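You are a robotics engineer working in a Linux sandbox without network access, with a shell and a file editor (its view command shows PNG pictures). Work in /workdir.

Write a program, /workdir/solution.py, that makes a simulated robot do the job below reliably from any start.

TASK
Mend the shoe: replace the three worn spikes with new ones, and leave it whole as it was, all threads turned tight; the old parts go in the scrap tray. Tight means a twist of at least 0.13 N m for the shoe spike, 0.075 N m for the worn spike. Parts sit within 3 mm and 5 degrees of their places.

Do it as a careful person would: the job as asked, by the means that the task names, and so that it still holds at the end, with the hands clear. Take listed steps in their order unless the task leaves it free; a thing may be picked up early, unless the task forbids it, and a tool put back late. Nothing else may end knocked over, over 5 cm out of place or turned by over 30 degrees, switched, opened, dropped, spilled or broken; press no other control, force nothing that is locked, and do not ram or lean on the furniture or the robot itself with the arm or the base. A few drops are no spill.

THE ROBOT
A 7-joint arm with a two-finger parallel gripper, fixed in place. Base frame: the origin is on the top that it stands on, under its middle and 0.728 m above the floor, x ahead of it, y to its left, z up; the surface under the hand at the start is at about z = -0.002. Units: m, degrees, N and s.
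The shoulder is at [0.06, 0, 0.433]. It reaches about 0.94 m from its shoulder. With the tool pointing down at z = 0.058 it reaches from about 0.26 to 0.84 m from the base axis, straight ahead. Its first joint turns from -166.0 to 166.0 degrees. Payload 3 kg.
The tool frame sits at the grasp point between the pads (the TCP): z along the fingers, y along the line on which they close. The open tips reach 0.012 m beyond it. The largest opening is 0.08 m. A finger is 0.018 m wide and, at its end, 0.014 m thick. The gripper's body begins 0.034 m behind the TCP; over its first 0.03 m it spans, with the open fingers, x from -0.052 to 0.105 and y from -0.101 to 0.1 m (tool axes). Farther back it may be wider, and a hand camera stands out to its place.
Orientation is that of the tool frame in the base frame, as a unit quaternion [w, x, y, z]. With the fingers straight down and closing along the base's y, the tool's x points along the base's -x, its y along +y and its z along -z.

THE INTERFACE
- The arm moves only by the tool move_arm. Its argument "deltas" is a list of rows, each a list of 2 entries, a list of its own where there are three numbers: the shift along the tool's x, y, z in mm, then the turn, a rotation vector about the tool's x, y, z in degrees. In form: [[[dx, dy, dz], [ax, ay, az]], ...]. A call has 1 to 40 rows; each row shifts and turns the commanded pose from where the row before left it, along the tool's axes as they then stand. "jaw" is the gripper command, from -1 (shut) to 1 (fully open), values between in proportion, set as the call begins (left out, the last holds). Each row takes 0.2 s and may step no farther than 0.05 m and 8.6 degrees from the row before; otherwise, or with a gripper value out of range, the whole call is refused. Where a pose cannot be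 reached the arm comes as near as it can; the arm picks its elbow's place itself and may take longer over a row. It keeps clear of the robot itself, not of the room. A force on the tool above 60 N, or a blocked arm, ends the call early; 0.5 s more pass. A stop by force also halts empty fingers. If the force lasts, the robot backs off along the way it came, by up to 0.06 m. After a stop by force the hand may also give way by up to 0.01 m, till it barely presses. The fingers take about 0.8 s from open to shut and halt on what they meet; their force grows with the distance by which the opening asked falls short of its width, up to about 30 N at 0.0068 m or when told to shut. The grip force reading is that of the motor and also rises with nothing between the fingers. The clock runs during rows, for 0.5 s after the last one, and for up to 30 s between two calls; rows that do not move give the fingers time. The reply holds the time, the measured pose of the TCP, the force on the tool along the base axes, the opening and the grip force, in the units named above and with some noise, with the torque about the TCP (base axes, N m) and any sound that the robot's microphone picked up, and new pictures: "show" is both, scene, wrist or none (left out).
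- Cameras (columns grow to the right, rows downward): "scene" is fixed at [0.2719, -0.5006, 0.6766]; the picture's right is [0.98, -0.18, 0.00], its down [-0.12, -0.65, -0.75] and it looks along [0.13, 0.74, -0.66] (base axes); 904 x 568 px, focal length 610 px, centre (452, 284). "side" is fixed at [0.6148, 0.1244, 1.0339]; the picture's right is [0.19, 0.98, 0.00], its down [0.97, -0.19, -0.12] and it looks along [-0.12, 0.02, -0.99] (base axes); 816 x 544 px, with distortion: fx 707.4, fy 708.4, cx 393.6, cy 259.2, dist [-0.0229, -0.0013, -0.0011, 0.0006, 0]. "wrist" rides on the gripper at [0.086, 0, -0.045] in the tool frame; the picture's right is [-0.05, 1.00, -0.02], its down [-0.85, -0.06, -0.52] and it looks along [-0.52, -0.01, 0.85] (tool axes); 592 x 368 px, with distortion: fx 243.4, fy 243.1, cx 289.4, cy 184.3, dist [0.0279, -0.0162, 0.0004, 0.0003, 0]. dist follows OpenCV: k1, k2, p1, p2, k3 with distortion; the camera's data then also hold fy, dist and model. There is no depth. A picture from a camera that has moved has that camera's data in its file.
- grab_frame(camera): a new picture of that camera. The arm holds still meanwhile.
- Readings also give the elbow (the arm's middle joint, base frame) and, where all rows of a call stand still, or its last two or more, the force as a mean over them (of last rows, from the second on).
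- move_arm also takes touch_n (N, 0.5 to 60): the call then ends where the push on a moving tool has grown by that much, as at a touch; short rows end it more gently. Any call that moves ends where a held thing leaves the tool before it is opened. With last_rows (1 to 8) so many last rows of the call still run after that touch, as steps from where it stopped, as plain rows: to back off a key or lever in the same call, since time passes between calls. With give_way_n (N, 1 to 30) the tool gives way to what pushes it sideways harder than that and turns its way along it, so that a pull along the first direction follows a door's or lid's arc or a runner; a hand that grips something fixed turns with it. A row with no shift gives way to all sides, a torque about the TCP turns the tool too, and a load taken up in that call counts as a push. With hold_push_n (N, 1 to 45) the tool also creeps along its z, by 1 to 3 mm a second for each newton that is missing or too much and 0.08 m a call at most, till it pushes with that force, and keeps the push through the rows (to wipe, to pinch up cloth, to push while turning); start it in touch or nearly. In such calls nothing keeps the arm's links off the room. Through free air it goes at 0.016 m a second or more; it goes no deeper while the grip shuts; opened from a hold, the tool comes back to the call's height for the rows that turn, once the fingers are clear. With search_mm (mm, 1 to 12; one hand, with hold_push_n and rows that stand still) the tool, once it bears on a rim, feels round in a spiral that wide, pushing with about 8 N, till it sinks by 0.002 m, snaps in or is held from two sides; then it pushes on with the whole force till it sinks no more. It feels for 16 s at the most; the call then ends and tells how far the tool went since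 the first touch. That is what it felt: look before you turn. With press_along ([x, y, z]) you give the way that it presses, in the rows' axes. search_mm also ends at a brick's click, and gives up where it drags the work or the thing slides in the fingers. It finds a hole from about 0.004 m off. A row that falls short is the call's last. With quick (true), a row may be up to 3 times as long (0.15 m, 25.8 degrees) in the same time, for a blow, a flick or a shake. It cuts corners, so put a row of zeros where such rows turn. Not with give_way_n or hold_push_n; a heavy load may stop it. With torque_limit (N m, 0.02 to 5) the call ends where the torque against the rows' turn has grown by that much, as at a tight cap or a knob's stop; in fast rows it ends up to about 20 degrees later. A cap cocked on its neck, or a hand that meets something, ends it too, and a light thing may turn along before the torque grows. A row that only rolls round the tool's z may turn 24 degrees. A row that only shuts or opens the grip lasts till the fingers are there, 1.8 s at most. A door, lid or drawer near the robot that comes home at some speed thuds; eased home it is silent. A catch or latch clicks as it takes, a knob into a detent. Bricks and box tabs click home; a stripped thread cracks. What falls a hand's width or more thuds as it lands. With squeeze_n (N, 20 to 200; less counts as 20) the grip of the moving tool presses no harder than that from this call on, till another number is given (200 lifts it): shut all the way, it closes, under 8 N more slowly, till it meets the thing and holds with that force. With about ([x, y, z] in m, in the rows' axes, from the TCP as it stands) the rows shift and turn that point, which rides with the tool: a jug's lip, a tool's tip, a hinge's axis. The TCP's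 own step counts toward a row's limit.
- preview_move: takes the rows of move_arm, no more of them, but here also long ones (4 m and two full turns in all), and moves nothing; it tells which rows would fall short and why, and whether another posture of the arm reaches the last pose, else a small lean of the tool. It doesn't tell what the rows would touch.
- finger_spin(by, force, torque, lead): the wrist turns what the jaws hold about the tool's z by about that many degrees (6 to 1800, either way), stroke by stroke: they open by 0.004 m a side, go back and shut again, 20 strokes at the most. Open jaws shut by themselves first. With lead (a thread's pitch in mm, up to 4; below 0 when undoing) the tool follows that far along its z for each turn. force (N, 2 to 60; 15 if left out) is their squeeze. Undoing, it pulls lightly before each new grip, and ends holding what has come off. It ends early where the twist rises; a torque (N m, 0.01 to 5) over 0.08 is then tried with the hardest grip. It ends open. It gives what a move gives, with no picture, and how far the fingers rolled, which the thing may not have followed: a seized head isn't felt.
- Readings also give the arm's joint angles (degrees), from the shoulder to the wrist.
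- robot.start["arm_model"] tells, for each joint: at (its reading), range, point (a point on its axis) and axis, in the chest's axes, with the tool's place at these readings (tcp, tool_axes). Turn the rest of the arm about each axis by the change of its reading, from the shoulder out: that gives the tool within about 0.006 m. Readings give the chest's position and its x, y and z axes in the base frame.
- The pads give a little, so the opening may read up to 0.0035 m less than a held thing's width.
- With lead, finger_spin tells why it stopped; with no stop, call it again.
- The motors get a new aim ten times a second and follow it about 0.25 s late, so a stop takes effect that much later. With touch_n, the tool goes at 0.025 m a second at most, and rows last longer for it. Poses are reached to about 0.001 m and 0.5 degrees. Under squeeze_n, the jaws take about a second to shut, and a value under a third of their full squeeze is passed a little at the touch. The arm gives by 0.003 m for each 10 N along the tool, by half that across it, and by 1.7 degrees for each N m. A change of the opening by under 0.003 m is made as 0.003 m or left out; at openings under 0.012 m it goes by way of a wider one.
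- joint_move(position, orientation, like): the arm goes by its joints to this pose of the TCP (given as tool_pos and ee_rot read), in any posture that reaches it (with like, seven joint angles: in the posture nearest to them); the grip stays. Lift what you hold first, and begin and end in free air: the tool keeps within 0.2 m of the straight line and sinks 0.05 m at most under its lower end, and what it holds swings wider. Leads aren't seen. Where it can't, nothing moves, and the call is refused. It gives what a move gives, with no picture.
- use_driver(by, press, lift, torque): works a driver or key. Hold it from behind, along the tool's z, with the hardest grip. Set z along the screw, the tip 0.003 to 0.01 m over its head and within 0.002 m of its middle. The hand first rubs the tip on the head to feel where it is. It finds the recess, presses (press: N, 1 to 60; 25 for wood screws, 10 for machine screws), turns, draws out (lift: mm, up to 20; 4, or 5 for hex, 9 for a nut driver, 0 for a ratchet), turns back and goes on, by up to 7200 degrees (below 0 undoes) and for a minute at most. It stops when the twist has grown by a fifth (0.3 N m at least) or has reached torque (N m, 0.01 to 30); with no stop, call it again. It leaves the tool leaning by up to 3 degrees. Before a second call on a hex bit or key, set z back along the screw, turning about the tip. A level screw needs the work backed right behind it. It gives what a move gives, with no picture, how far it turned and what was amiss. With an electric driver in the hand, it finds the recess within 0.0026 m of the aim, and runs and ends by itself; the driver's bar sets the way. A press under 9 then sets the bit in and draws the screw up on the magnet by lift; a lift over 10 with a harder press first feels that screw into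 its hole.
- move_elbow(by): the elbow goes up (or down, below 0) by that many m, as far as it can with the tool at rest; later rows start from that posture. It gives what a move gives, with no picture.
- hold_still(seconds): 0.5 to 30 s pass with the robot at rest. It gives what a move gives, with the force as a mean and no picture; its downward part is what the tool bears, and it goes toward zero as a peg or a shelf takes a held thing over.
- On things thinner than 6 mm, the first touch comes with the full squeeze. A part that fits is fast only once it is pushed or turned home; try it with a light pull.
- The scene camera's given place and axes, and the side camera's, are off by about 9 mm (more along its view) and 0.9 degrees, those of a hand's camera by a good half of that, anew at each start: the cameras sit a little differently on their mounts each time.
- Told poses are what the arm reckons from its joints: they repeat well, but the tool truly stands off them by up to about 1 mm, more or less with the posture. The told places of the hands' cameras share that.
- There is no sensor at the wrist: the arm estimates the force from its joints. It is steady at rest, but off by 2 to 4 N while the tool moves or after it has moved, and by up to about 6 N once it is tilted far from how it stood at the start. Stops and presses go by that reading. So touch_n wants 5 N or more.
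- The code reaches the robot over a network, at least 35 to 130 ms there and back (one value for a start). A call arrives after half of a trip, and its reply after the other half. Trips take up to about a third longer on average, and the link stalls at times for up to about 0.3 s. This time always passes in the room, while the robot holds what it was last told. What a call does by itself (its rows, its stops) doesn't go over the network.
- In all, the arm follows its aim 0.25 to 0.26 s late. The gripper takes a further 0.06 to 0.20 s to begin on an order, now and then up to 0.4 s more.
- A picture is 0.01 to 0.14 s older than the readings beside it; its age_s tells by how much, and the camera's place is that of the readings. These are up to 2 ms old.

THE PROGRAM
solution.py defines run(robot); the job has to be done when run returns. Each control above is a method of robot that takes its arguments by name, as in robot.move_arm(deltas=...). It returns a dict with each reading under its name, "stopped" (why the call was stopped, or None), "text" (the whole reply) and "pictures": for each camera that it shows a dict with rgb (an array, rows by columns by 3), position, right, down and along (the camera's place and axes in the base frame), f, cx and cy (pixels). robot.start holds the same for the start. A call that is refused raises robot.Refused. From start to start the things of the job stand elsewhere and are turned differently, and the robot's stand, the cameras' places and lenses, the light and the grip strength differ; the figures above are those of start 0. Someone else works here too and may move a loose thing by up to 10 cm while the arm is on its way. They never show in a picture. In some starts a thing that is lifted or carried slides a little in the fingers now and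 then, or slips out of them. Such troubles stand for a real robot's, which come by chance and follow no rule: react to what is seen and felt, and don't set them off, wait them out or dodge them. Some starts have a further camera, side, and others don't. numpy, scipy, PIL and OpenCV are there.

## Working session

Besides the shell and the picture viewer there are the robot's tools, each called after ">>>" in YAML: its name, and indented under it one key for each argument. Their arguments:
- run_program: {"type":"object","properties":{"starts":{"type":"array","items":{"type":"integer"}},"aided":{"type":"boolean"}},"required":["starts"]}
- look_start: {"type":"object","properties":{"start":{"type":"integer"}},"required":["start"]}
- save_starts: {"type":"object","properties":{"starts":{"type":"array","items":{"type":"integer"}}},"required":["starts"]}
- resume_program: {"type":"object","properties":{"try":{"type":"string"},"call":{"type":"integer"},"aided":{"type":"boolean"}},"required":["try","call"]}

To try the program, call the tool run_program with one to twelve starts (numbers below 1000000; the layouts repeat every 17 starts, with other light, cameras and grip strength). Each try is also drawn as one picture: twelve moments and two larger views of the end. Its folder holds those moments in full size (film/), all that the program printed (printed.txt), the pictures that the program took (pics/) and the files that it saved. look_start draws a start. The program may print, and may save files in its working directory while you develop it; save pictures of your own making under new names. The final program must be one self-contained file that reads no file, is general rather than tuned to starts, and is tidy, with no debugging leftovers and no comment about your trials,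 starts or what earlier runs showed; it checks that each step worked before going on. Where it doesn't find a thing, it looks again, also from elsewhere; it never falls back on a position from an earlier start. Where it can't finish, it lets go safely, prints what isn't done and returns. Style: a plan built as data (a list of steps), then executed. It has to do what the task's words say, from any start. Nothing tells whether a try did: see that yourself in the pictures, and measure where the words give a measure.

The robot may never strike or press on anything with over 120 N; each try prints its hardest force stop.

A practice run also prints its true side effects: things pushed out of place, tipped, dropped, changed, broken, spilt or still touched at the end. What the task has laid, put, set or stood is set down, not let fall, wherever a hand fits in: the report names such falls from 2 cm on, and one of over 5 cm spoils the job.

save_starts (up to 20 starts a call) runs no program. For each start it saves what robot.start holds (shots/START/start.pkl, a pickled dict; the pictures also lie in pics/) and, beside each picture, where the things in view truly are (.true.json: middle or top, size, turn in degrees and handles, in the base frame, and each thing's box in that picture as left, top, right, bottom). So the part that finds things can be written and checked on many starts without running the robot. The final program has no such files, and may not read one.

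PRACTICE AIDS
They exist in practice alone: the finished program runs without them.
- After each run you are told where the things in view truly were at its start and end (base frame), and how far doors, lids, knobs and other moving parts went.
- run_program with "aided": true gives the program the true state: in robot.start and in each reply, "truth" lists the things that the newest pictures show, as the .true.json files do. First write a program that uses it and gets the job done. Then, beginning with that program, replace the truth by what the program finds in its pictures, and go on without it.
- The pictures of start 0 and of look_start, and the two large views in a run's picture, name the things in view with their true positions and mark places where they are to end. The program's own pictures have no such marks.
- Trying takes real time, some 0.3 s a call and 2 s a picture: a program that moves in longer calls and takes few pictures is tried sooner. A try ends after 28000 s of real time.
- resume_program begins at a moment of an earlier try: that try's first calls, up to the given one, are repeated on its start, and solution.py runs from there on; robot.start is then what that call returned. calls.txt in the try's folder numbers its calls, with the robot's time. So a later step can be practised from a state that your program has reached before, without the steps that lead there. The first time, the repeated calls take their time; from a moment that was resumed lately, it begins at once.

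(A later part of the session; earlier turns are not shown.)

View /workdir/view/sheet_scene0.png

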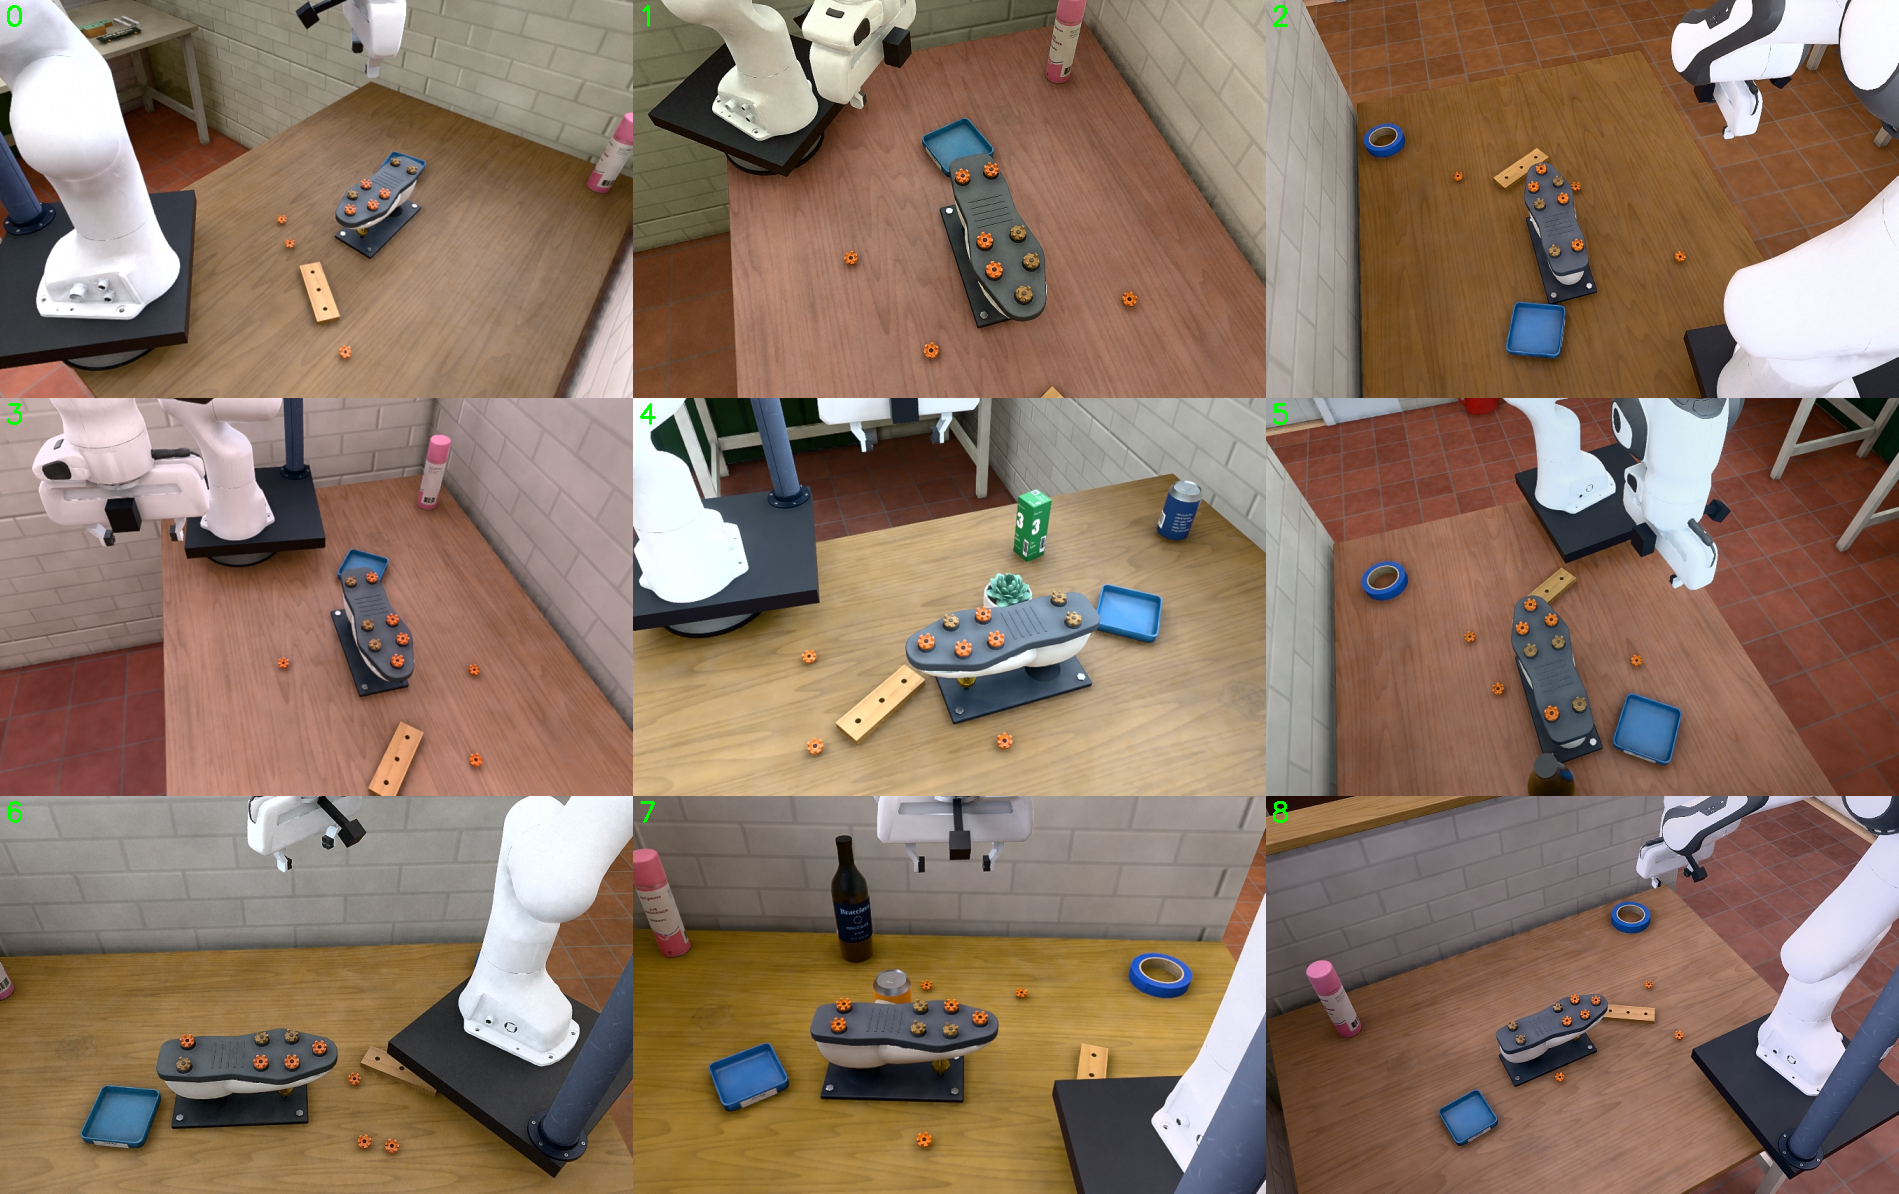

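View /workdir/view/sheet_scene1.png

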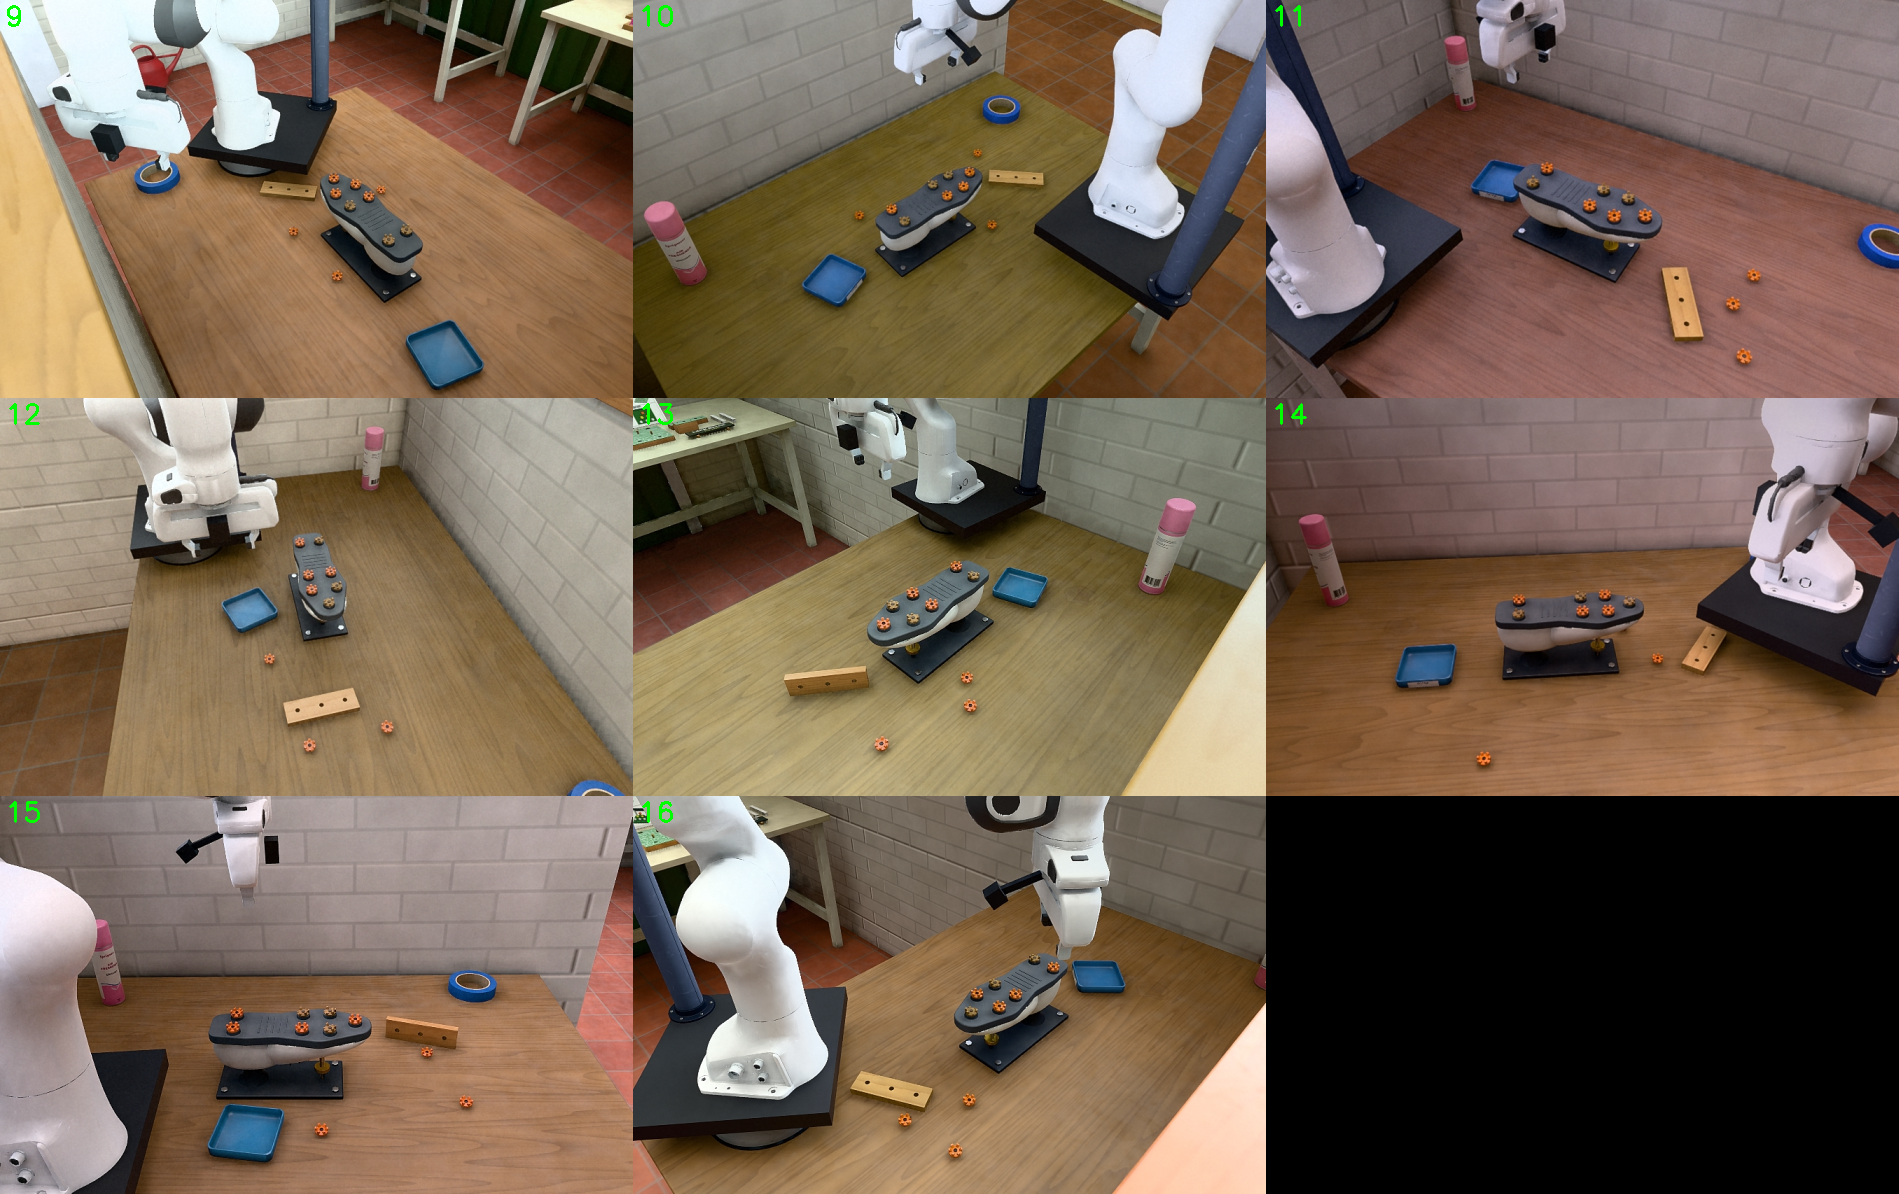

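View /workdir/view/sheet_wrist0.png

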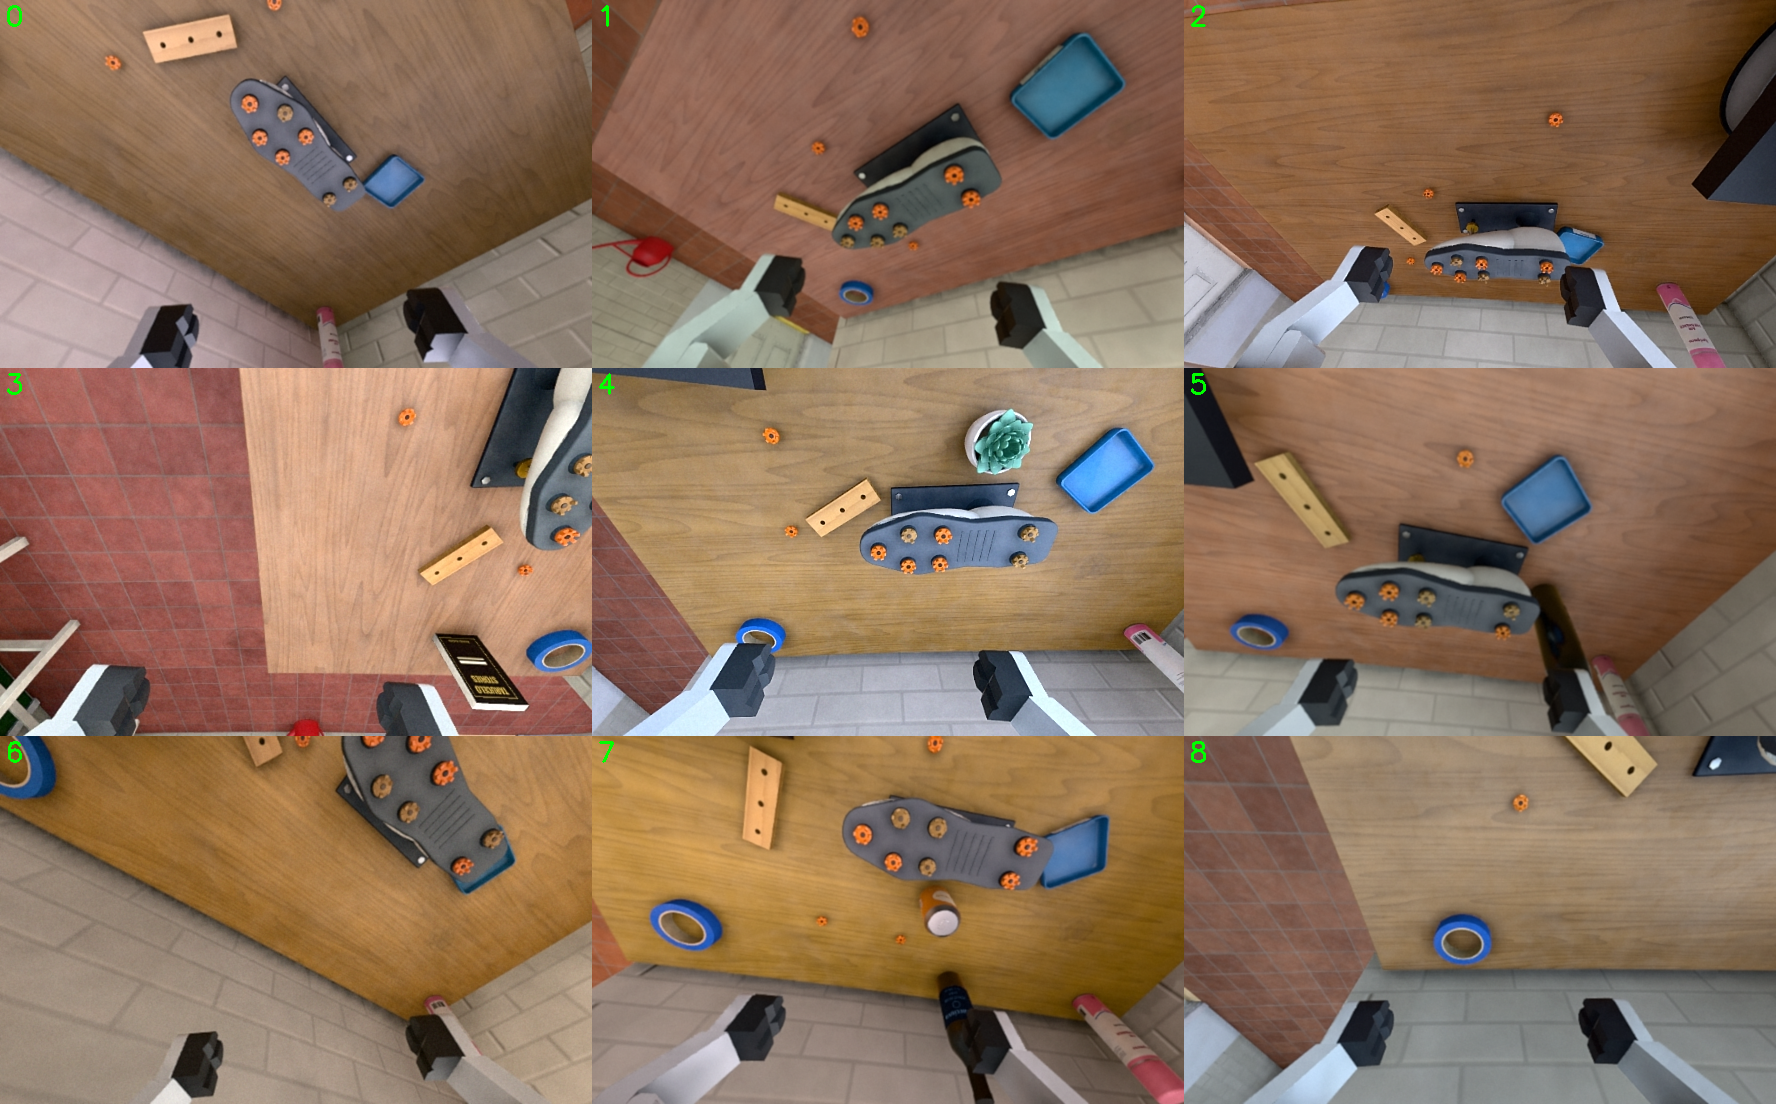

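View /workdir/view/sheet_wrist1.png

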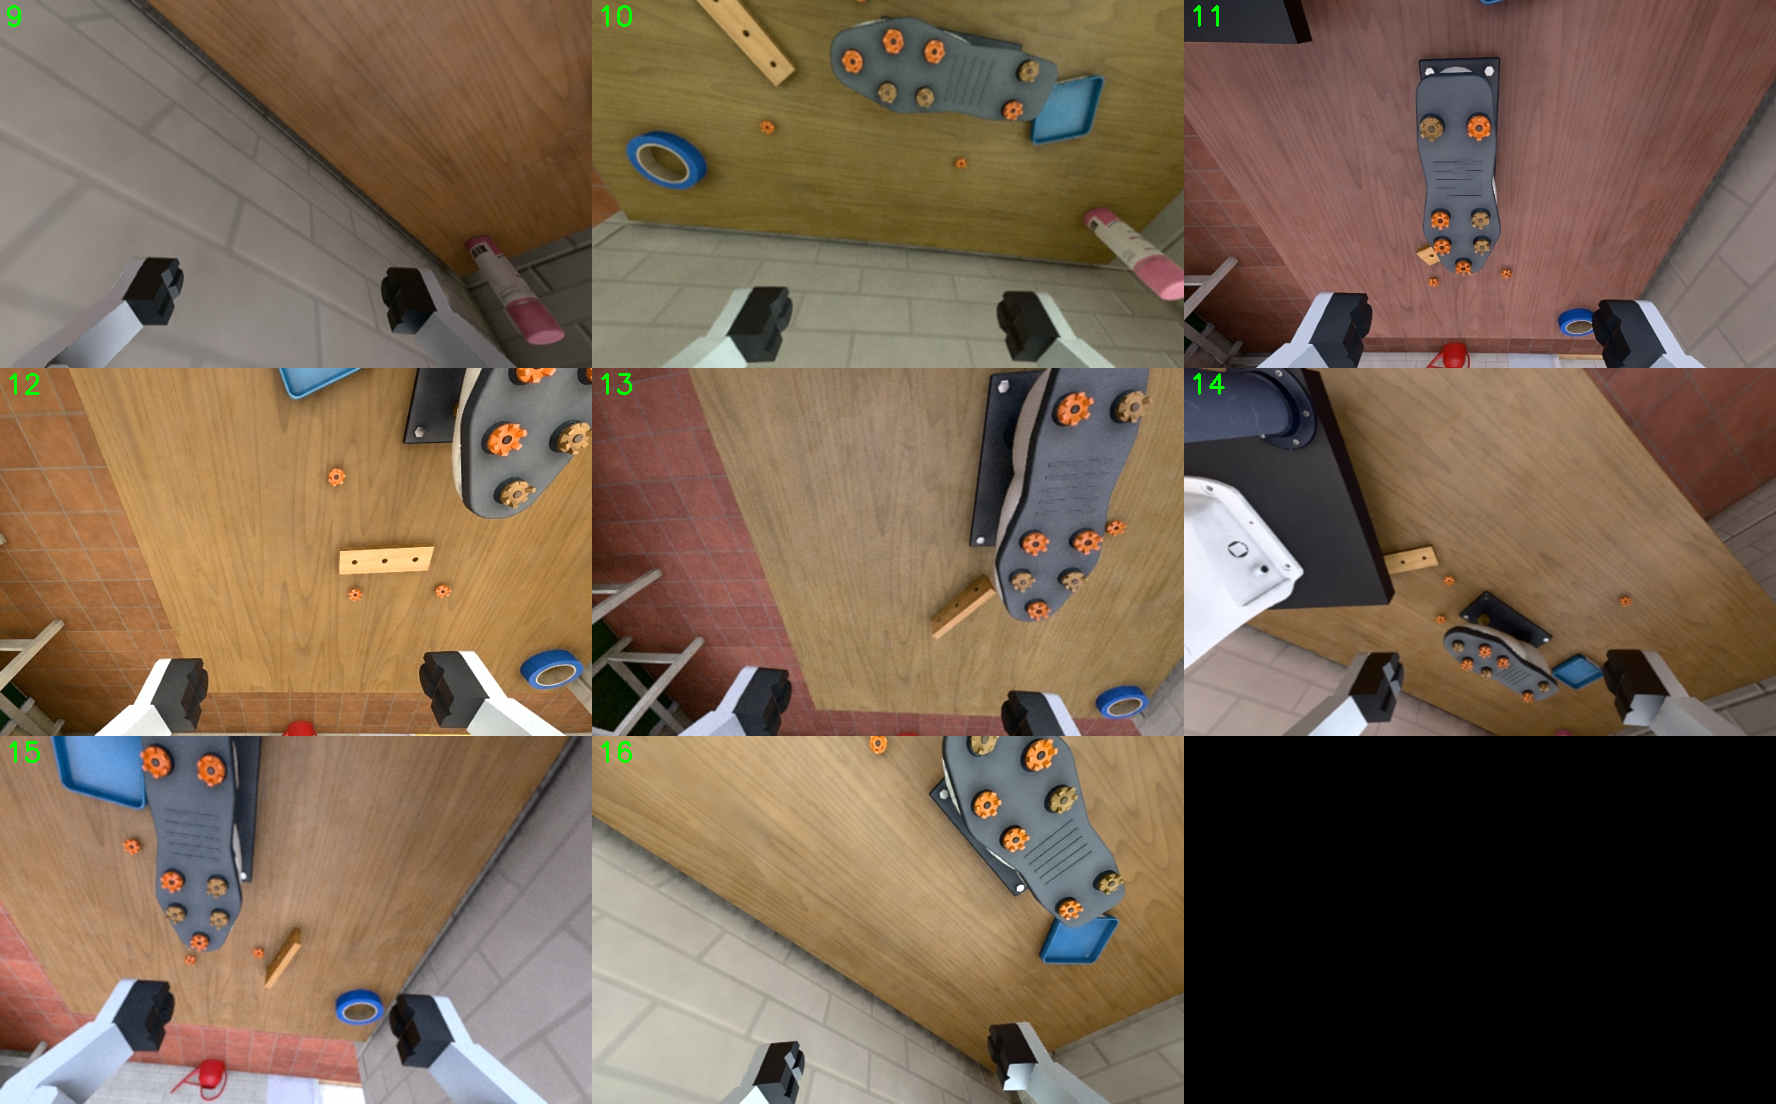

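```bash
cd /workdir; cat > dev/tr.py <<'E'
import json,glob,numpy as np,sys
def truth(s):
    out={}
    for f in glob.glob(f'/workdir/shots/{s}/pics/*.true.json'):
        for t in json.load(open(f))['things']:
            p=t.get('centre',t.get('top'))
            out[(t['name'],tuple(p))]=t
    return list(out.values())
if __name__=='__main__':
  for s in map(int,sys.argv[1:]):
    T=truth(s)
    sp=[t for t in T if t['name'] in('shoe spike','worn spike')]
    on=[t for t in sp if t['centre'][2]>min(u['centre'][2] for u in sp)+0.05]
    off=[t for t in sp if t not in on]
    c=np.mean([t['centre'] for t in on],0)
    print(s,'shoe',c.round(3),len(on),'yaw',set(t['yaw'] for t in on),'z',set(tuple(t['foot_top_z']) for t in on),set(tuple(t['size']) for t in sp),'tilt',set(t['tilt'] for t in on))
    print('   loose',[(t['centre'],t['tilt'],round(np.hypot(*t['centre'][:2]),2)) for t in off])
    print('   ',[(t['name'],t.get('centre',t.get('top')),t['size']) for t in T if t not in sp])
E
python3 dev/tr.py $(seq 0 16)
python3 - <<'E'
import cv2,pickle,numpy as np
def g(s,c): return pickle.load(open(f'/workdir/shots/{s}/start.pkl','rb'))['pictures'][c]['rgb'][...,::-1]
a=cv2.resize(g(12,'wrist')[20:170,442:592],None,fx=5,fy=5,interpolation=cv2.INTER_CUBIC)
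b=cv2.resize(g(7,'scene')[260:510,300:550],None,fx=3,fy=3,interpolation=cv2.INTER_CUBIC)
cv2.imwrite('/workdir/view/z.png',np.hstack([a,b]))
E
```

```text
0 shoe [0.527 0.137 0.126] 7 yaw {-140.0} z {(0.119, 0.132)} {(0.02, 0.02, 0.013)} tilt {0}
   loose [([0.403, -0.151, 0.004], 0, np.float64(0.43)), ([0.329, 0.197, 0.004], 0, np.float64(0.38)), ([0.339, 0.119, 0.004], 0, np.float64(0.36))]
    [('spike scrap', [0.669, 0.345, 0.001], [0.093, 0.093]), ('spike block', [0.379, -0.016, 0.004], [0.136, 0.044, 0.013])]
1 shoe [ 0.598 -0.126  0.152] 7 yaw {-50.0} z {(0.144, 0.16)} {(0.026, 0.026, 0.016)} tilt {0}
   loose [([0.331, -0.208, -0.001], 0, np.float64(0.39)), ([0.553, -0.309, -0.001], 0, np.float64(0.63)), ([0.843, -0.069, -0.001], 0, np.float64(0.85))]
    [('spike scrap', [0.404, 0.135, -0.004], [0.117, 0.117])]
2 shoe [ 0.342 -0.424  0.131] 7 yaw {-84.0} z {(0.124, 0.138)} {(0.021, 0.021, 0.013)} tilt {0}
   loose [([0.552, -0.647, 0.003], 0, np.float64(0.85)), ([0.084, -0.332, 0.003], 0, np.float64(0.34)), ([0.274, -0.565, 0.003], 0, np.float64(0.63))]
    [('spike scrap', [0.407, -0.219, 0.0], [0.098, 0.098])]
3 shoe [0.457 0.278 0.138] 7 yaw {6.0} z {(0.131, 0.145)} {(0.023, 0.023, 0.014)} tilt {0}
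   loose [([0.443, 0.083, 0.003], 0, np.float64(0.45)), ([0.705, 0.421, 0.003], 0, np.float64(0.82)), ([0.511, 0.491, 0.003], 0, np.float64(0.71))]
    [('spike scrap', [0.172, 0.314, 0.0], [0.104, 0.104])]
4 shoe [0.338 0.487 0.143] 7 yaw {-84.0} z {(0.136, 0.151)} {(0.024, 0.024, 0.015)} tilt {0}
   loose [([0.455, 0.479, 0.0], 0, np.float64(0.66)), ([0.212, 0.183, 0.0], 0, np.float64(0.28)), ([0.4, 0.186, 0.0], 0, np.float64(0.44))]
    [('spike scrap', [0.238, 0.791, -0.004], [0.11, 0.11]), ('succulent', [0.191, 0.56, 0.048], [0.09, 0.09, 0.112]), ('spike block', [0.34, 0.299, 0.0], [0.159, 0.051, 0.015])]
5 shoe [0.302 0.467 0.152] 7 yaw {-97.0} z {(0.144, 0.16)} {(0.025, 0.025, 0.016)} tilt {0}
   loose [([0.413, 0.431, 0.003], 0, np.float64(0.6)), ([0.101, 0.506, 0.003], 0, np.float64(0.52)), ([0.429, 0.274, 0.003], 0, np.float64(0.51))]
    [('spike scrap', [0.162, 0.654, -0.001], [0.115, 0.115]), ('scrap tray', [0.162, 0.654, 0.007], [0.121, 0.121, 0.024]), ('wine bottle', [0.395, 0.712, 0.149], [0.076, 0.076, 0.308])]
6 shoe [0.27  0.421 0.141] 7 yaw {-131.0} z {(0.133, 0.148)} {(0.024, 0.024, 0.015)} tilt {0}
   loose [([0.073, 0.351, 0.0], 0, np.float64(0.36)), ([0.034, 0.323, 0.0], 0, np.float64(0.32)), ([0.179, 0.266, 0.0], 0, np.float64(0.32))]
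    [('spike scrap', [0.414, 0.636, -0.004], [0.108, 0.108])]
7 shoe [0.255 0.428 0.143] 7 yaw {-95.0} z {(0.136, 0.151)} {(0.023, 0.023, 0.015)} tilt {0}
   loose [([0.472, 0.207, 0.005], 0, np.float64(0.52)), ([0.116, 0.418, 0.005], 0, np.float64(0.43)), ([0.507, 0.406, 0.005], 0, np.float64(0.65))]
    [('spike scrap', [0.262, 0.722, 0.002], [0.106, 0.106]), ('ginger beer can', [0.387, 0.47, 0.059], [0.07, 0.07, 0.122])]
8 shoe [0.362 0.459 0.133] 7 yaw {-90.0} z {(0.126, 0.14)} {(0.022, 0.022, 0.014)} tilt {0}
   loose [([0.281, 0.503, 0.003], 0, np.float64(0.58)), ([0.251, 0.168, 0.003], 0, np.float64(0.3)), ([0.441, 0.14, 0.003], 0, np.float64(0.46))]
    [('spike scrap', [0.281, 0.74, -0.001], [0.1, 0.1]), ('spike block', [0.377, 0.248, 0.002], [0.144, 0.046, 0.013]), ('masking tape', [0.711, 0.037, 0.009], [0.123, 0.123, 0.027])]
9 shoe [0.297 0.388 0.14 ] 7 yaw {-131.0} z {(0.132, 0.147)} {(0.023, 0.023, 0.015)} tilt {0}
   loose [([0.295, 0.221, 0.001], 0, np.float64(0.37)), ([0.081, 0.409, 0.001], 0, np.float64(0.42)), ([0.404, 0.36, 0.001], 0, np.float64(0.54))]
    [('spike scrap', [0.539, 0.604, -0.003], [0.107, 0.107])]
10 shoe [0.358 0.321 0.136] 7 yaw {-95.0} z {(0.129, 0.143)} {(0.023, 0.023, 0.014)} tilt {0}
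   loose [([0.54, 0.427, 0.001], 0, np.float64(0.69)), ([0.487, 0.028, 0.001], 0, np.float64(0.49)), ([0.272, 0.215, 0.001], 0, np.float64(0.35))]
    [('spike scrap', [0.419, 0.6, -0.002], [0.104, 0.104])]
11 shoe [0.351 0.399 0.152] 7 yaw {2.0} z {(0.144, 0.16)} {(0.026, 0.026, 0.016)} tilt {0}
   loose [([0.729, 0.318, -0.001], 0, np.float64(0.8)), ([0.672, 0.42, -0.001], 0, np.float64(0.79)), ([0.684, 0.514, -0.001], 0, np.float64(0.86))]
    [('spike scrap', [0.036, 0.465, -0.004], [0.117, 0.117]), ('scrap tray', [0.036, 0.465, 0.004], [0.124, 0.124, 0.025])]
12 shoe [0.398 0.32  0.141] 7 yaw {-2.0} z {(0.134, 0.148)} {(0.023, 0.023, 0.014)} tilt {0}
   loose [([0.739, 0.375, 0.004], 0, np.float64(0.83)), ([0.516, 0.173, 0.004], 0, np.float64(0.54)), ([0.74, 0.216, 0.004], 0, np.float64(0.77))]
    [('spike scrap', [0.35, 0.149, 0.001], [0.105, 0.105]), ('scrap tray', [0.35, 0.149, 0.008], [0.111, 0.111, 0.022]), ('spike block', [0.663, 0.259, 0.004], [0.152, 0.049, 0.014])]
13 shoe [0.441 0.419 0.146] 7 yaw {6.0} z {(0.138, 0.153)} {(0.024, 0.024, 0.015)} tilt {0}
   loose [([0.654, 0.554, 0.004], 0, np.float64(0.86)), ([0.437, 0.543, 0.004], 0, np.float64(0.7)), ([0.479, 0.598, 0.004], 0, np.float64(0.77))]
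    [('spike scrap', [0.132, 0.414, 0.001], [0.11, 0.11]), ('spike block', [0.66, 0.376, 0.022], [0.156, 0.05, 0.015])]
14 shoe [0.297 0.408 0.132] 7 yaw {-134.0} z {(0.126, 0.139)} {(0.022, 0.022, 0.014)} tilt {0}
   loose [([0.243, 0.699, 0.004], 0, np.float64(0.74)), ([0.171, 0.309, 0.004], 0, np.float64(0.35)), ([0.289, 0.272, 0.004], 0, np.float64(0.4))]
    [('spike scrap', [0.5, 0.627, 0.001], [0.099, 0.099])]
15 shoe [0.371 0.237 0.13 ] 7 yaw {-5.0} z {(0.123, 0.136)} {(0.021, 0.021, 0.013)} tilt {0}
   loose [([0.614, 0.29, 0.004], 0, np.float64(0.68)), ([0.397, 0.103, 0.004], 0, np.float64(0.41)), ([0.646, 0.147, 0.004], 0, np.float64(0.66))]
    [('spike scrap', [0.279, 0.106, 0.001], [0.096, 0.096]), ('scrap tray', [0.279, 0.106, 0.008], [0.102, 0.102, 0.02]), ('spike block', [0.613, 0.337, 0.02], [0.139, 0.044, 0.013]), ('lid', [-0.044, 0.564, 0.166], [0.051, 0.051, 0.046])]
16 shoe [0.484 0.12  0.145] 7 yaw {-140.0} z {(0.137, 0.152)} {(0.024, 0.024, 0.015)} tilt {0}
   loose [([0.351, -0.155, 0.005], 0, np.float64(0.38)), ([0.388, -0.045, 0.005], 0, np.float64(0.39)), ([0.265, -0.081, 0.005], 0, np.float64(0.28))]
    [('spike scrap', [0.755, 0.319, 0.001], [0.108, 0.108])]
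```

View /workdir/view/z.png

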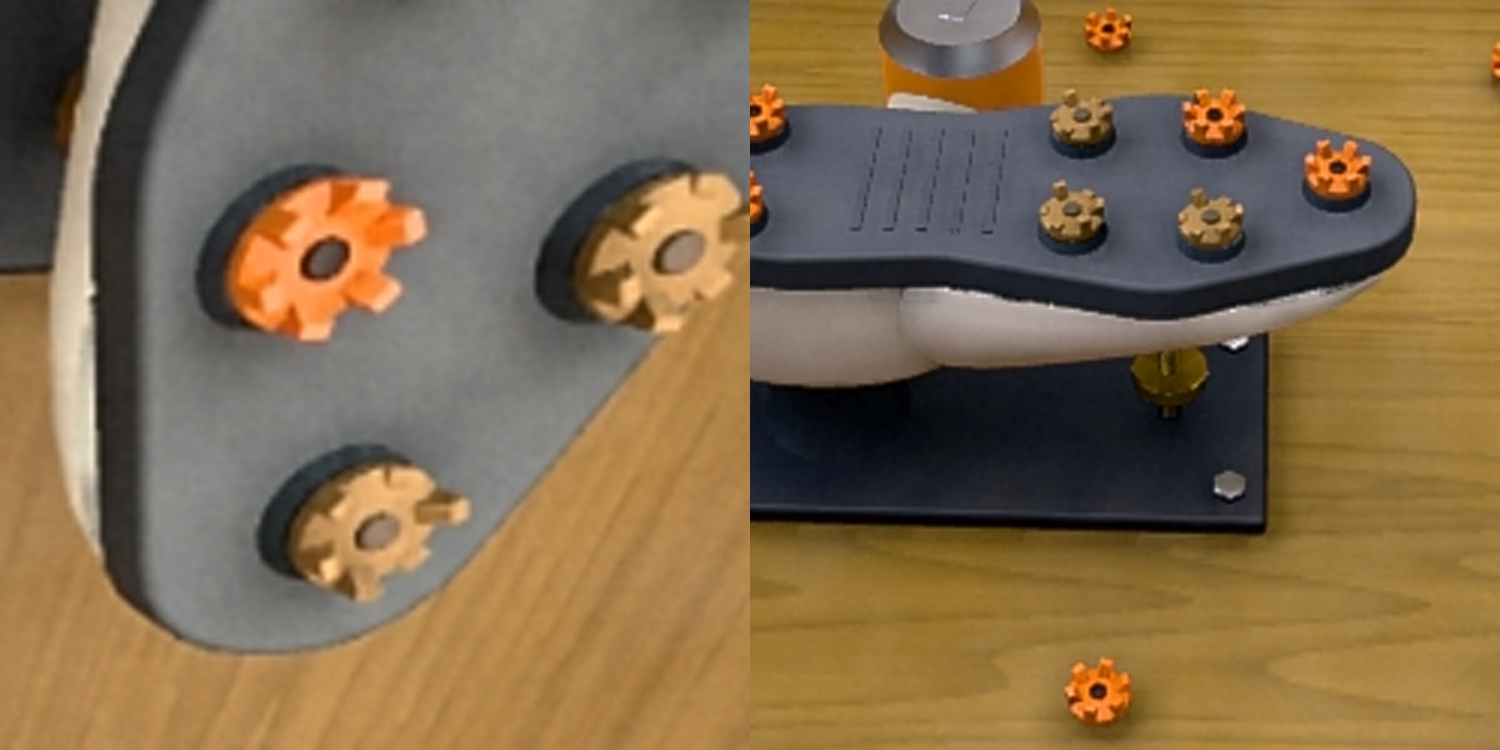

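```bash
cd /workdir; cat > dev/lib0.py <<'E'
import numpy as np, pickle, cv2
from scipy.spatial.transform import Rotation as Rot
def Rq(q): return Rot.from_quat([q[1],q[2],q[3],q[0]]).as_matrix()
def down(yaw,tilt=0):
    return (Rot.from_euler('z',yaw,degrees=True).as_matrix()@np.diag([-1.,1,-1]))@Rot.from_euler('y',tilt,degrees=True).as_matrix()
class Arm:
    def __init__(s,robot):
        s.r=robot; s.last=robot.start; s.n=0
    @property
    def p(s): return np.array(s.last['tool_pos'])
    @property
    def R(s): return Rq(s.last['ee_rot'])
    def call(s,name,quiet=False,**k):
        s.last=getattr(s.r,name)(**k)
        if not quiet:
            print('>>',name,{a:b for a,b in k.items() if a!='deltas'})
            print('   '+' | '.join(l for l in s.last['text'].split('\n') if not l.startswith(('chest','elbow'))))
        return s.last
    def rows(s,p,R,step=0.03,ang=8):
        p0,R0=s.p,s.R
        rv=Rot.from_matrix(R0.T@R).as_rotvec(degrees=True)
        n=int(max(1,np.ceil(np.linalg.norm(p-p0)/step),np.ceil(np.linalg.norm(rv)/ang)))
        out=[]
        for i in range(n):
            Ri=R0@Rot.from_rotvec(rv*i/n,degrees=True).as_matrix()
            out.append([(Ri.T@(p-p0)/n*1000).tolist(),(rv/n).tolist()])
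        return out
    def go(s,p,R=None,step=0.03,**k):
        p=np.array(p,float)
        R=s.R if R is None else R
        rows=s.rows(p,R,step)
        while rows:
            s.call('move_arm',deltas=rows[:40],**k); rows=rows[40:]
        if not k.get('quiet'): print('   err',((s.p-p)*1000).round(2),Rot.from_matrix(s.R.T@R).as_rotvec(degrees=True).round(2))
        return s.last
    def jaw(s,j,**k): return s.call('move_arm',deltas=[[[0,0,0],[0,0,0]]],jaw=j,**k)
    def snap(s,tag,cam='wrist'):
        r=s.r.grab_frame(camera=cam)
        s.n+=1
        pickle.dump(dict(r=r,last={k:v for k,v in s.last.items() if k!='pictures'}),open(f'snap_{s.n:02d}_{tag}.pkl','wb'))
        return r
E
cat dev/lib0.py > solution.py; cat >> solution.py <<'E'
def run(robot):
    a=Arm(robot)
    T=robot.start['truth']
    print(T)
    if isinstance(T,dict): T=T['things']
    w=[t for t in T if t['name']=='worn spike'][1]
    c=np.array(w['centre'])
    a.go(c+[0,0,0.1],down(0))
    r=a.snap('above'); print(r.keys(), r['text'])
    a.go(c+[0,0,0.03],down(0),jaw=0.0)
    a.snap('near')
    a.go(c+[0,0,0.008],down(0),touch_n=6)
    a.snap('around')
    a.jaw(-1)
    a.snap('grip')
    r=a.call('finger_spin',by=-360,lead=-1.0,force=30)
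    print({k:v for k,v in r.items() if k not in('text',)})
    a.snap('spin1')
    r=a.call('finger_spin',by=-1800,lead=-1.0,force=30)
    a.snap('spin2')
    a.go(a.p+[0,0,0.03],step=0.005)
    r=a.snap('lift'); print(r.get('truth'))
    a.go(a.p+[0.03,0,0.03])
    a.snap('lift2')
    a.snap('sc','scene')
E
```

```text
(no output)
```

>>> run_program:
  starts: [0]
  aided: true

```text
start 0: the program ran to its end; ended at 58 s after 17 calls; force stops 0; side effects: spike worn4 is still touched; picture: runs/002_start0/film.png
truly, at the start (base frame, m): shoe spike middle [0.456, 0.077, 0.126], turned -140.0 degrees; shoe spike middle [0.403, -0.151, 0.004], turned 35.0 degrees; shoe spike middle [0.503, 0.085, 0.126], turned -140.0 degrees; shoe spike middle [0.507, 0.15, 0.126], turned -140.0 degrees; shoe spike middle [0.536, 0.115, 0.126], turned -140.0 degrees; shoe spike middle [0.329, 0.197, 0.004], turned -67.0 degrees; shoe spike middle [0.339, 0.119, 0.004], turned -105.0 degrees; worn spike middle [0.593, 0.22, 0.126], turned -140.0 degrees; worn spike middle [0.471, 0.123, 0.126], turned -140.0 degrees; worn spike middle [0.621, 0.187, 0.126], turned -140.0 degrees; spike scrap top [0.669, 0.345, 0.001], turned -130.0 degrees; spike block middle [0.379, -0.016, 0.004], turned -84.0 degrees
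truly, at the end (base frame, m): shoe spike middle [0.456, 0.077, 0.126], turned -140.0 degrees; shoe spike middle [0.403, -0.151, 0.004], turned 35.0 degrees; shoe spike middle [0.503, 0.085, 0.126], turned -140.0 degrees; shoe spike middle [0.507, 0.15, 0.126], turned -140.0 degrees; shoe spike middle [0.536, 0.115, 0.126], turned -140.0 degrees; shoe spike middle [0.329, 0.197, 0.004], turned -67.0 degrees; shoe spike middle [0.339, 0.119, 0.004], turned -105.0 degrees; worn spike middle [0.593, 0.22, 0.126], turned -140.0 degrees; worn spike middle [0.501, 0.123, 0.195], turned 86.0 degrees; worn spike middle [0.621, 0.187, 0.126], turned -140.0 degrees; spike scrap top [0.669, 0.345, 0.001], turned -130.0 degrees; spike block middle [0.379, -0.016, 0.004], turned -84.0 degrees; scrap tray middle [0.669, 0.345, 0.007], turned -130.0 degrees
13, 0.1227, 0.1743] | ee_rot: [0.007, 0.812, 0.584, -0.001] | force: [0.8, 2.3, -1.3] | wrist_torque: [-0.28, 0.03, -0.06] | finger_gap: 0.0188 | grip_force: 30.2 | joint angles: [-45.7, 24.5, 54.2, 146.7, -50.2, 27.0, -198.7] | joints allow a turn about the tool's z of: [360.0, -20.0]
   err [-0.2 -0.4 -0.3] [-0.07  0.09  0.  ]
[{'name': 'shoe spike', 'centre': [0.456, 0.077, 0.126], 'size': [0.02, 0.02, 0.013], 'yaw': -140.0, 'tilt': 0, 'foot_top_z': [0.119, 0.132]}, {'name': 'shoe spike', 'centre': [0.403, -0.151, 0.004], 'size': [0.02, 0.02, 0.013], 'yaw': 35.0, 'tilt': 0, 'foot_top_z': [-0.002, 0.01]}, {'name': 'shoe spike', 'centre': [0.503, 0.085, 0.126], 'size': [0.02, 0.02, 0.013], 'yaw': -140.0, 'tilt': 0, 'foot_top_z': [0.119, 0.132]}, {'name': 'shoe spike', 'centre': [0.507, 0.15, 0.126], 'size': [0.02, 0.02, 0.013], 'yaw': -140.0, 'tilt': 0, 'foot_top_z': [0.119, 0.132]}, {'name': 'shoe spike', 'centre': [0.536, 0.115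, 0.126], 'size': [0.02, 0.02, 0.013], 'yaw': -140.0, 'tilt': 0, 'foot_top_z': [0.119, 0.132]}, {'name': 'shoe spike', 'centre': [0.329, 0.197, 0.004], 'size': [0.02, 0.02, 0.013], 'yaw': -67.0, 'tilt': 0, 'foot_top_z': [-0.002, 0.01]}, {'name': 'shoe spike', 'centre': [0.339, 0.119, 0.004], 'size': [0.02, 0.02, 0.013], 'yaw': -105.0, 'tilt': 0, 'foot_top_z': [-0.002, 0.01]}, {'name': 'worn spike', 'centre': [0.593, 0.22, 0.126], 'size': [0.02, 0.02, 0.013], 'yaw': -140.0, 'tilt': 0, 'foot_top_z': [0.119, 0.132]}, {'name': 'worn spike', 'centre': [0.471, 0.123, 0.165], 'size': [0.02, 0.02, 0.013], 'yaw': 86.0, 'tilt': 2, 'foot_top_z': [0.158, 0.171]}, {'name': 'worn spike', 'centre': [0.621, 0.187, 0.126], 'size': [0.02, 0.02, 0.013], 'yaw': -140.0, 'tilt': 0, 'foot_top_z': [0.119, 0.132]}, {'name': 'spike scrap', 'top': [0.669, 0.345, 0.001], 'size': [0.093, 0.093], 'yaw': -130.0}, {'name': 'spike block', 'centre': [0.379, -0.016, 0.004], 'size': [0.136, 0.044, 0.013], 'yaw': -84.0, 'tilt': 0, 'foot_top_z': [-0.002, 0.01]}, {'name': 'scrap tray', 'centre': [0.669, 0.345, 0.007], 'size': [0.099, 0.099, 0.02], 'yaw': -130.0, 'tilt': 0, 'foot_top_z': [-0.002, 0.017]}]
>> move_arm {}
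   clock: 57.9 | tool_pos: [0.5016, 0.1234, 0.2052] | ee_rot: [0.007, 0.812, 0.584, -0.002] | force: [0.3, 2.1, 0.4] | wrist_torque: [-0.35, 0.1, 0.0] | finger_gap: 0.0188 | grip_force: 30.0 | joint angles: [-53.7, 26.9, 63.8, 142.2, -47.5, 34.5, -202.1] | joints allow a turn about the tool's z of: [350.0, -20.0]
   err [0.3 0.7 0.9] [-0.07  0.09  0.  ]
```

```bash
cd /workdir; ls runs/* runs/002*/pics | head -60; cat runs/002_start0/calls.txt | cut -c1-200; grep -v "^\[{" runs/002_start0/printed.txt | cut -c1-700 | head -40
```

```text
runs/002_start0:
calls.txt
film
film.png
pics
printed.txt
snap_01_above.pkl
snap_02_near.pkl
snap_03_around.pkl
snap_04_grip.pkl
snap_05_spin1.pkl
snap_06_spin2.pkl
snap_07_lift.pkl
snap_08_lift2.pkl
snap_09_sc.pkl
solution.py

runs/002_start0/pics:
000_scene.json
000_scene.png
000_side.json
000_side.png
000_wrist.json
000_wrist.png
002_wrist.json
002_wrist.png
004_wrist.json
004_wrist.png
006_wrist.json
006_wrist.png
009_wrist.json
009_wrist.png
012_wrist.json
012_wrist.png
015_wrist.json
015_wrist.png
017_wrist.json
017_wrist.png
019_wrist.json
019_wrist.png
020_scene.json
020_scene.png
1 2.0 s move_arm
2 2.1 s grab_frame
3 3.3 s move_arm
4 3.4 s grab_frame
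5 4.8 s move_arm
6 4.9 s grab_frame
7 6.1 s move_arm
8 6.2 s grab_frame
9 37.0 s finger_spin
10 37.1 s grab_frame
11 54.9 s finger_spin
12 55.0 s grab_frame
13 56.8 s move_arm
14 56.9 s grab_frame
15 57.9 s move_arm
16 57.9 s grab_frame
17 58.0 s grab_frame
>> move_arm {}
   clock: 2.0 | tool_pos: [0.471, 0.1227, 0.226] | ee_rot: [-0.001, 0.001, 1.0, 0.0] | force: [1.4, 2.0, 0.0] | wrist_torque: [-0.29, 0.27, 0.02] | finger_gap: 0.08 | grip_force: 0.0 | joint angles: [14.7, 3.3, 1.9, 151.1, -0.2, 25.6, 16.8] | joints allow a turn about the tool's z of: [100.0, -220.0]
   err [ 0.  -0.3  0. ] [ 0.   -0.11 -0.11]
dict_keys(['stopped', 'text', 'taken', 'truth', 'pictures']) taken
>> move_arm {'jaw': 0.0}
   clock: 3.3 | tool_pos: [0.4708, 0.1232, 0.1559] | ee_rot: [0.0, 0.001, 1.0, 0.0] | force: [1.8, 2.8, 2.2] | wrist_torque: [-0.29, 0.12, -0.06] | finger_gap: 0.04 | grip_force: 0.1 | joint angles: [15.0, 15.9, 1.4, 149.8, -1.5, 14.3, 17.9] | joints allow a turn about the tool's z of: [150.0, -270.0]
   err [-0.2  0.2 -0.1] [ 0.    0.   -0.11]
>> move_arm {'touch_n': 6}
   clock: 4.8 | tool_pos: [0.4713, 0.1229, 0.1343] | ee_rot: [0.0, -0.003, 1.0, 0.0] | force: [0.9, 1.5, 1.4] | wrist_torque: [-0.11, 0.12, -0.13] | finger_gap: 0.04 | grip_force: 0.1 | joint angles: [15.1, 20.0, 1.1, 148.8, -1.9, 11.2, 17.6] | joints allow a turn about the tool's z of: [150.0, -270.0]
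   err [ 0.3 -0.1  0.3] [0.   0.   0.34]
>> move_arm {'jaw': -1}
   clock: 6.1 | tool_pos: [0.4711, 0.123, 0.134] | ee_rot: [0.0, -0.004, 1.0, 0.0] | force: [1.1, 1.8, 1.2] | mean force: [1.1, 1.51, 1.32] | wrist_torque: [-0.01, 0.15, -0.11] | finger_gap: 0.0216 | grip_force: 29.7 | joint angles: [15.1, 20.0, 1.2, 148.8, -1.9, 11.1, 17.6] | joints allow a turn about the tool's z of: [150.0, -270.0]
>> finger_spin {'by': -360, 'lead': -1.0, 'force': 30}
   clock: 37.0 | tool_pos: [0.4711, 0.1228, 0.1385] | ee_rot: [0.006, 1.0, 0.012, 0.003] | force: [2.2, 2.7, 0.8] | mean force: [2.18, 2.84, 0.69] | wrist_torque: [-0.26, 0.26, 0.01] | finger_gap: 0.0338 | grip_force: 0.0 | joint angles: [-25.6, 24.9, 33.7, 145.5, -48.4, 19.3, -129.1] | fingers rolled: -360.0 | strokes: 4
{'stopped': None, 'clock': 37.0, 'tool_pos': [0.4711, 0.1228, 0.1385], 'ee_rot': [0.006, 1.0, 0.012, 0.003], 'force': [2.2, 2.7, 0.8], 'mean force': [2.18, 2.84, 0.69], 'wrist_torque': [-0.26, 0.26, 0.01], 'finger_gap': 0.0338, 'grip_force': 0.0, 'joint angles': [-25.6, 24.9, 33.7, 145.5, -48.4, 19.3, -129.1], 'elbow': [0.256, -0.0429, 0.6912], 'chest position': [-0.0, -0.0001, 0.4329], 'chest axes': [[1.0, 0.0, 0.0], [0.0, 1.0, 0.0], [0.0, 0.0, 1.0]], 'fingers rolled': -360.0, 'strokes': 4, 'truth': [{'name': 'shoe spike', 'centre': [0.456, 0.077, 0.126], 'size': [0.02, 0.02, 0.013], 'yaw': -140.0, 'tilt': 0, 'foot_top_z': [0.119, 0.132]}, {'name': 'shoe spike', 'centre': [0.403, -0.151, 0.
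>> finger_spin {'by': -1800, 'lead': -1.0, 'force': 30}
   clock: 54.9 | tool_pos: [0.4715, 0.1231, 0.1446] | ee_rot: [0.007, 0.812, 0.584, 0.0] | force: [2.1, 2.1, -0.7] | wrist_torque: [-0.19, 0.25, -0.05] | finger_gap: 0.0188 | grip_force: 30.2 | joint angles: [-39.2, 29.2, 46.3, 144.4, -58.2, 25.4, -192.9] | fingers rolled: -250.0 | strokes: 2 | stopped: it has come off its thread and is still held
>> move_arm {}
   clock: 56.8 | tool_pos: [0.4713, 0.1227, 0.1743] | ee_rot: [0.007, 0.812, 0.584, -0.001] | force: [0.8, 2.3, -1.3] | wrist_torque: [-0.28, 0.03, -0.06] | finger_gap: 0.0188 | grip_force: 30.2 | joint angles: [-45.7, 24.5, 54.2, 146.7, -50.2, 27.0, -198.7] | joints allow a turn about the tool's z of: [360.0, -20.0]
   err [-0.2 -0.4 -0.3] [-0.07  0.09  0.  ]
>> move_arm {}
   clock: 57.9 | tool_pos: [0.5016, 0.1234, 0.2052] | ee_rot: [0.007, 0.812, 0.584, -0.002] | force: [0.3, 2.1, 0.4] | wrist_torque: [-0.35, 0.1, 0.0] | finger_gap: 0.0188 | grip_force: 30.0 | joint angles: [-53.7, 26.9, 63.8, 142.2, -47.5, 34.5, -202.1] | joints allow a turn about the tool's z of: [350.0, -20.0]
   err [0.3 0.7 0.9] [-0.07  0.09  0.  ]
```

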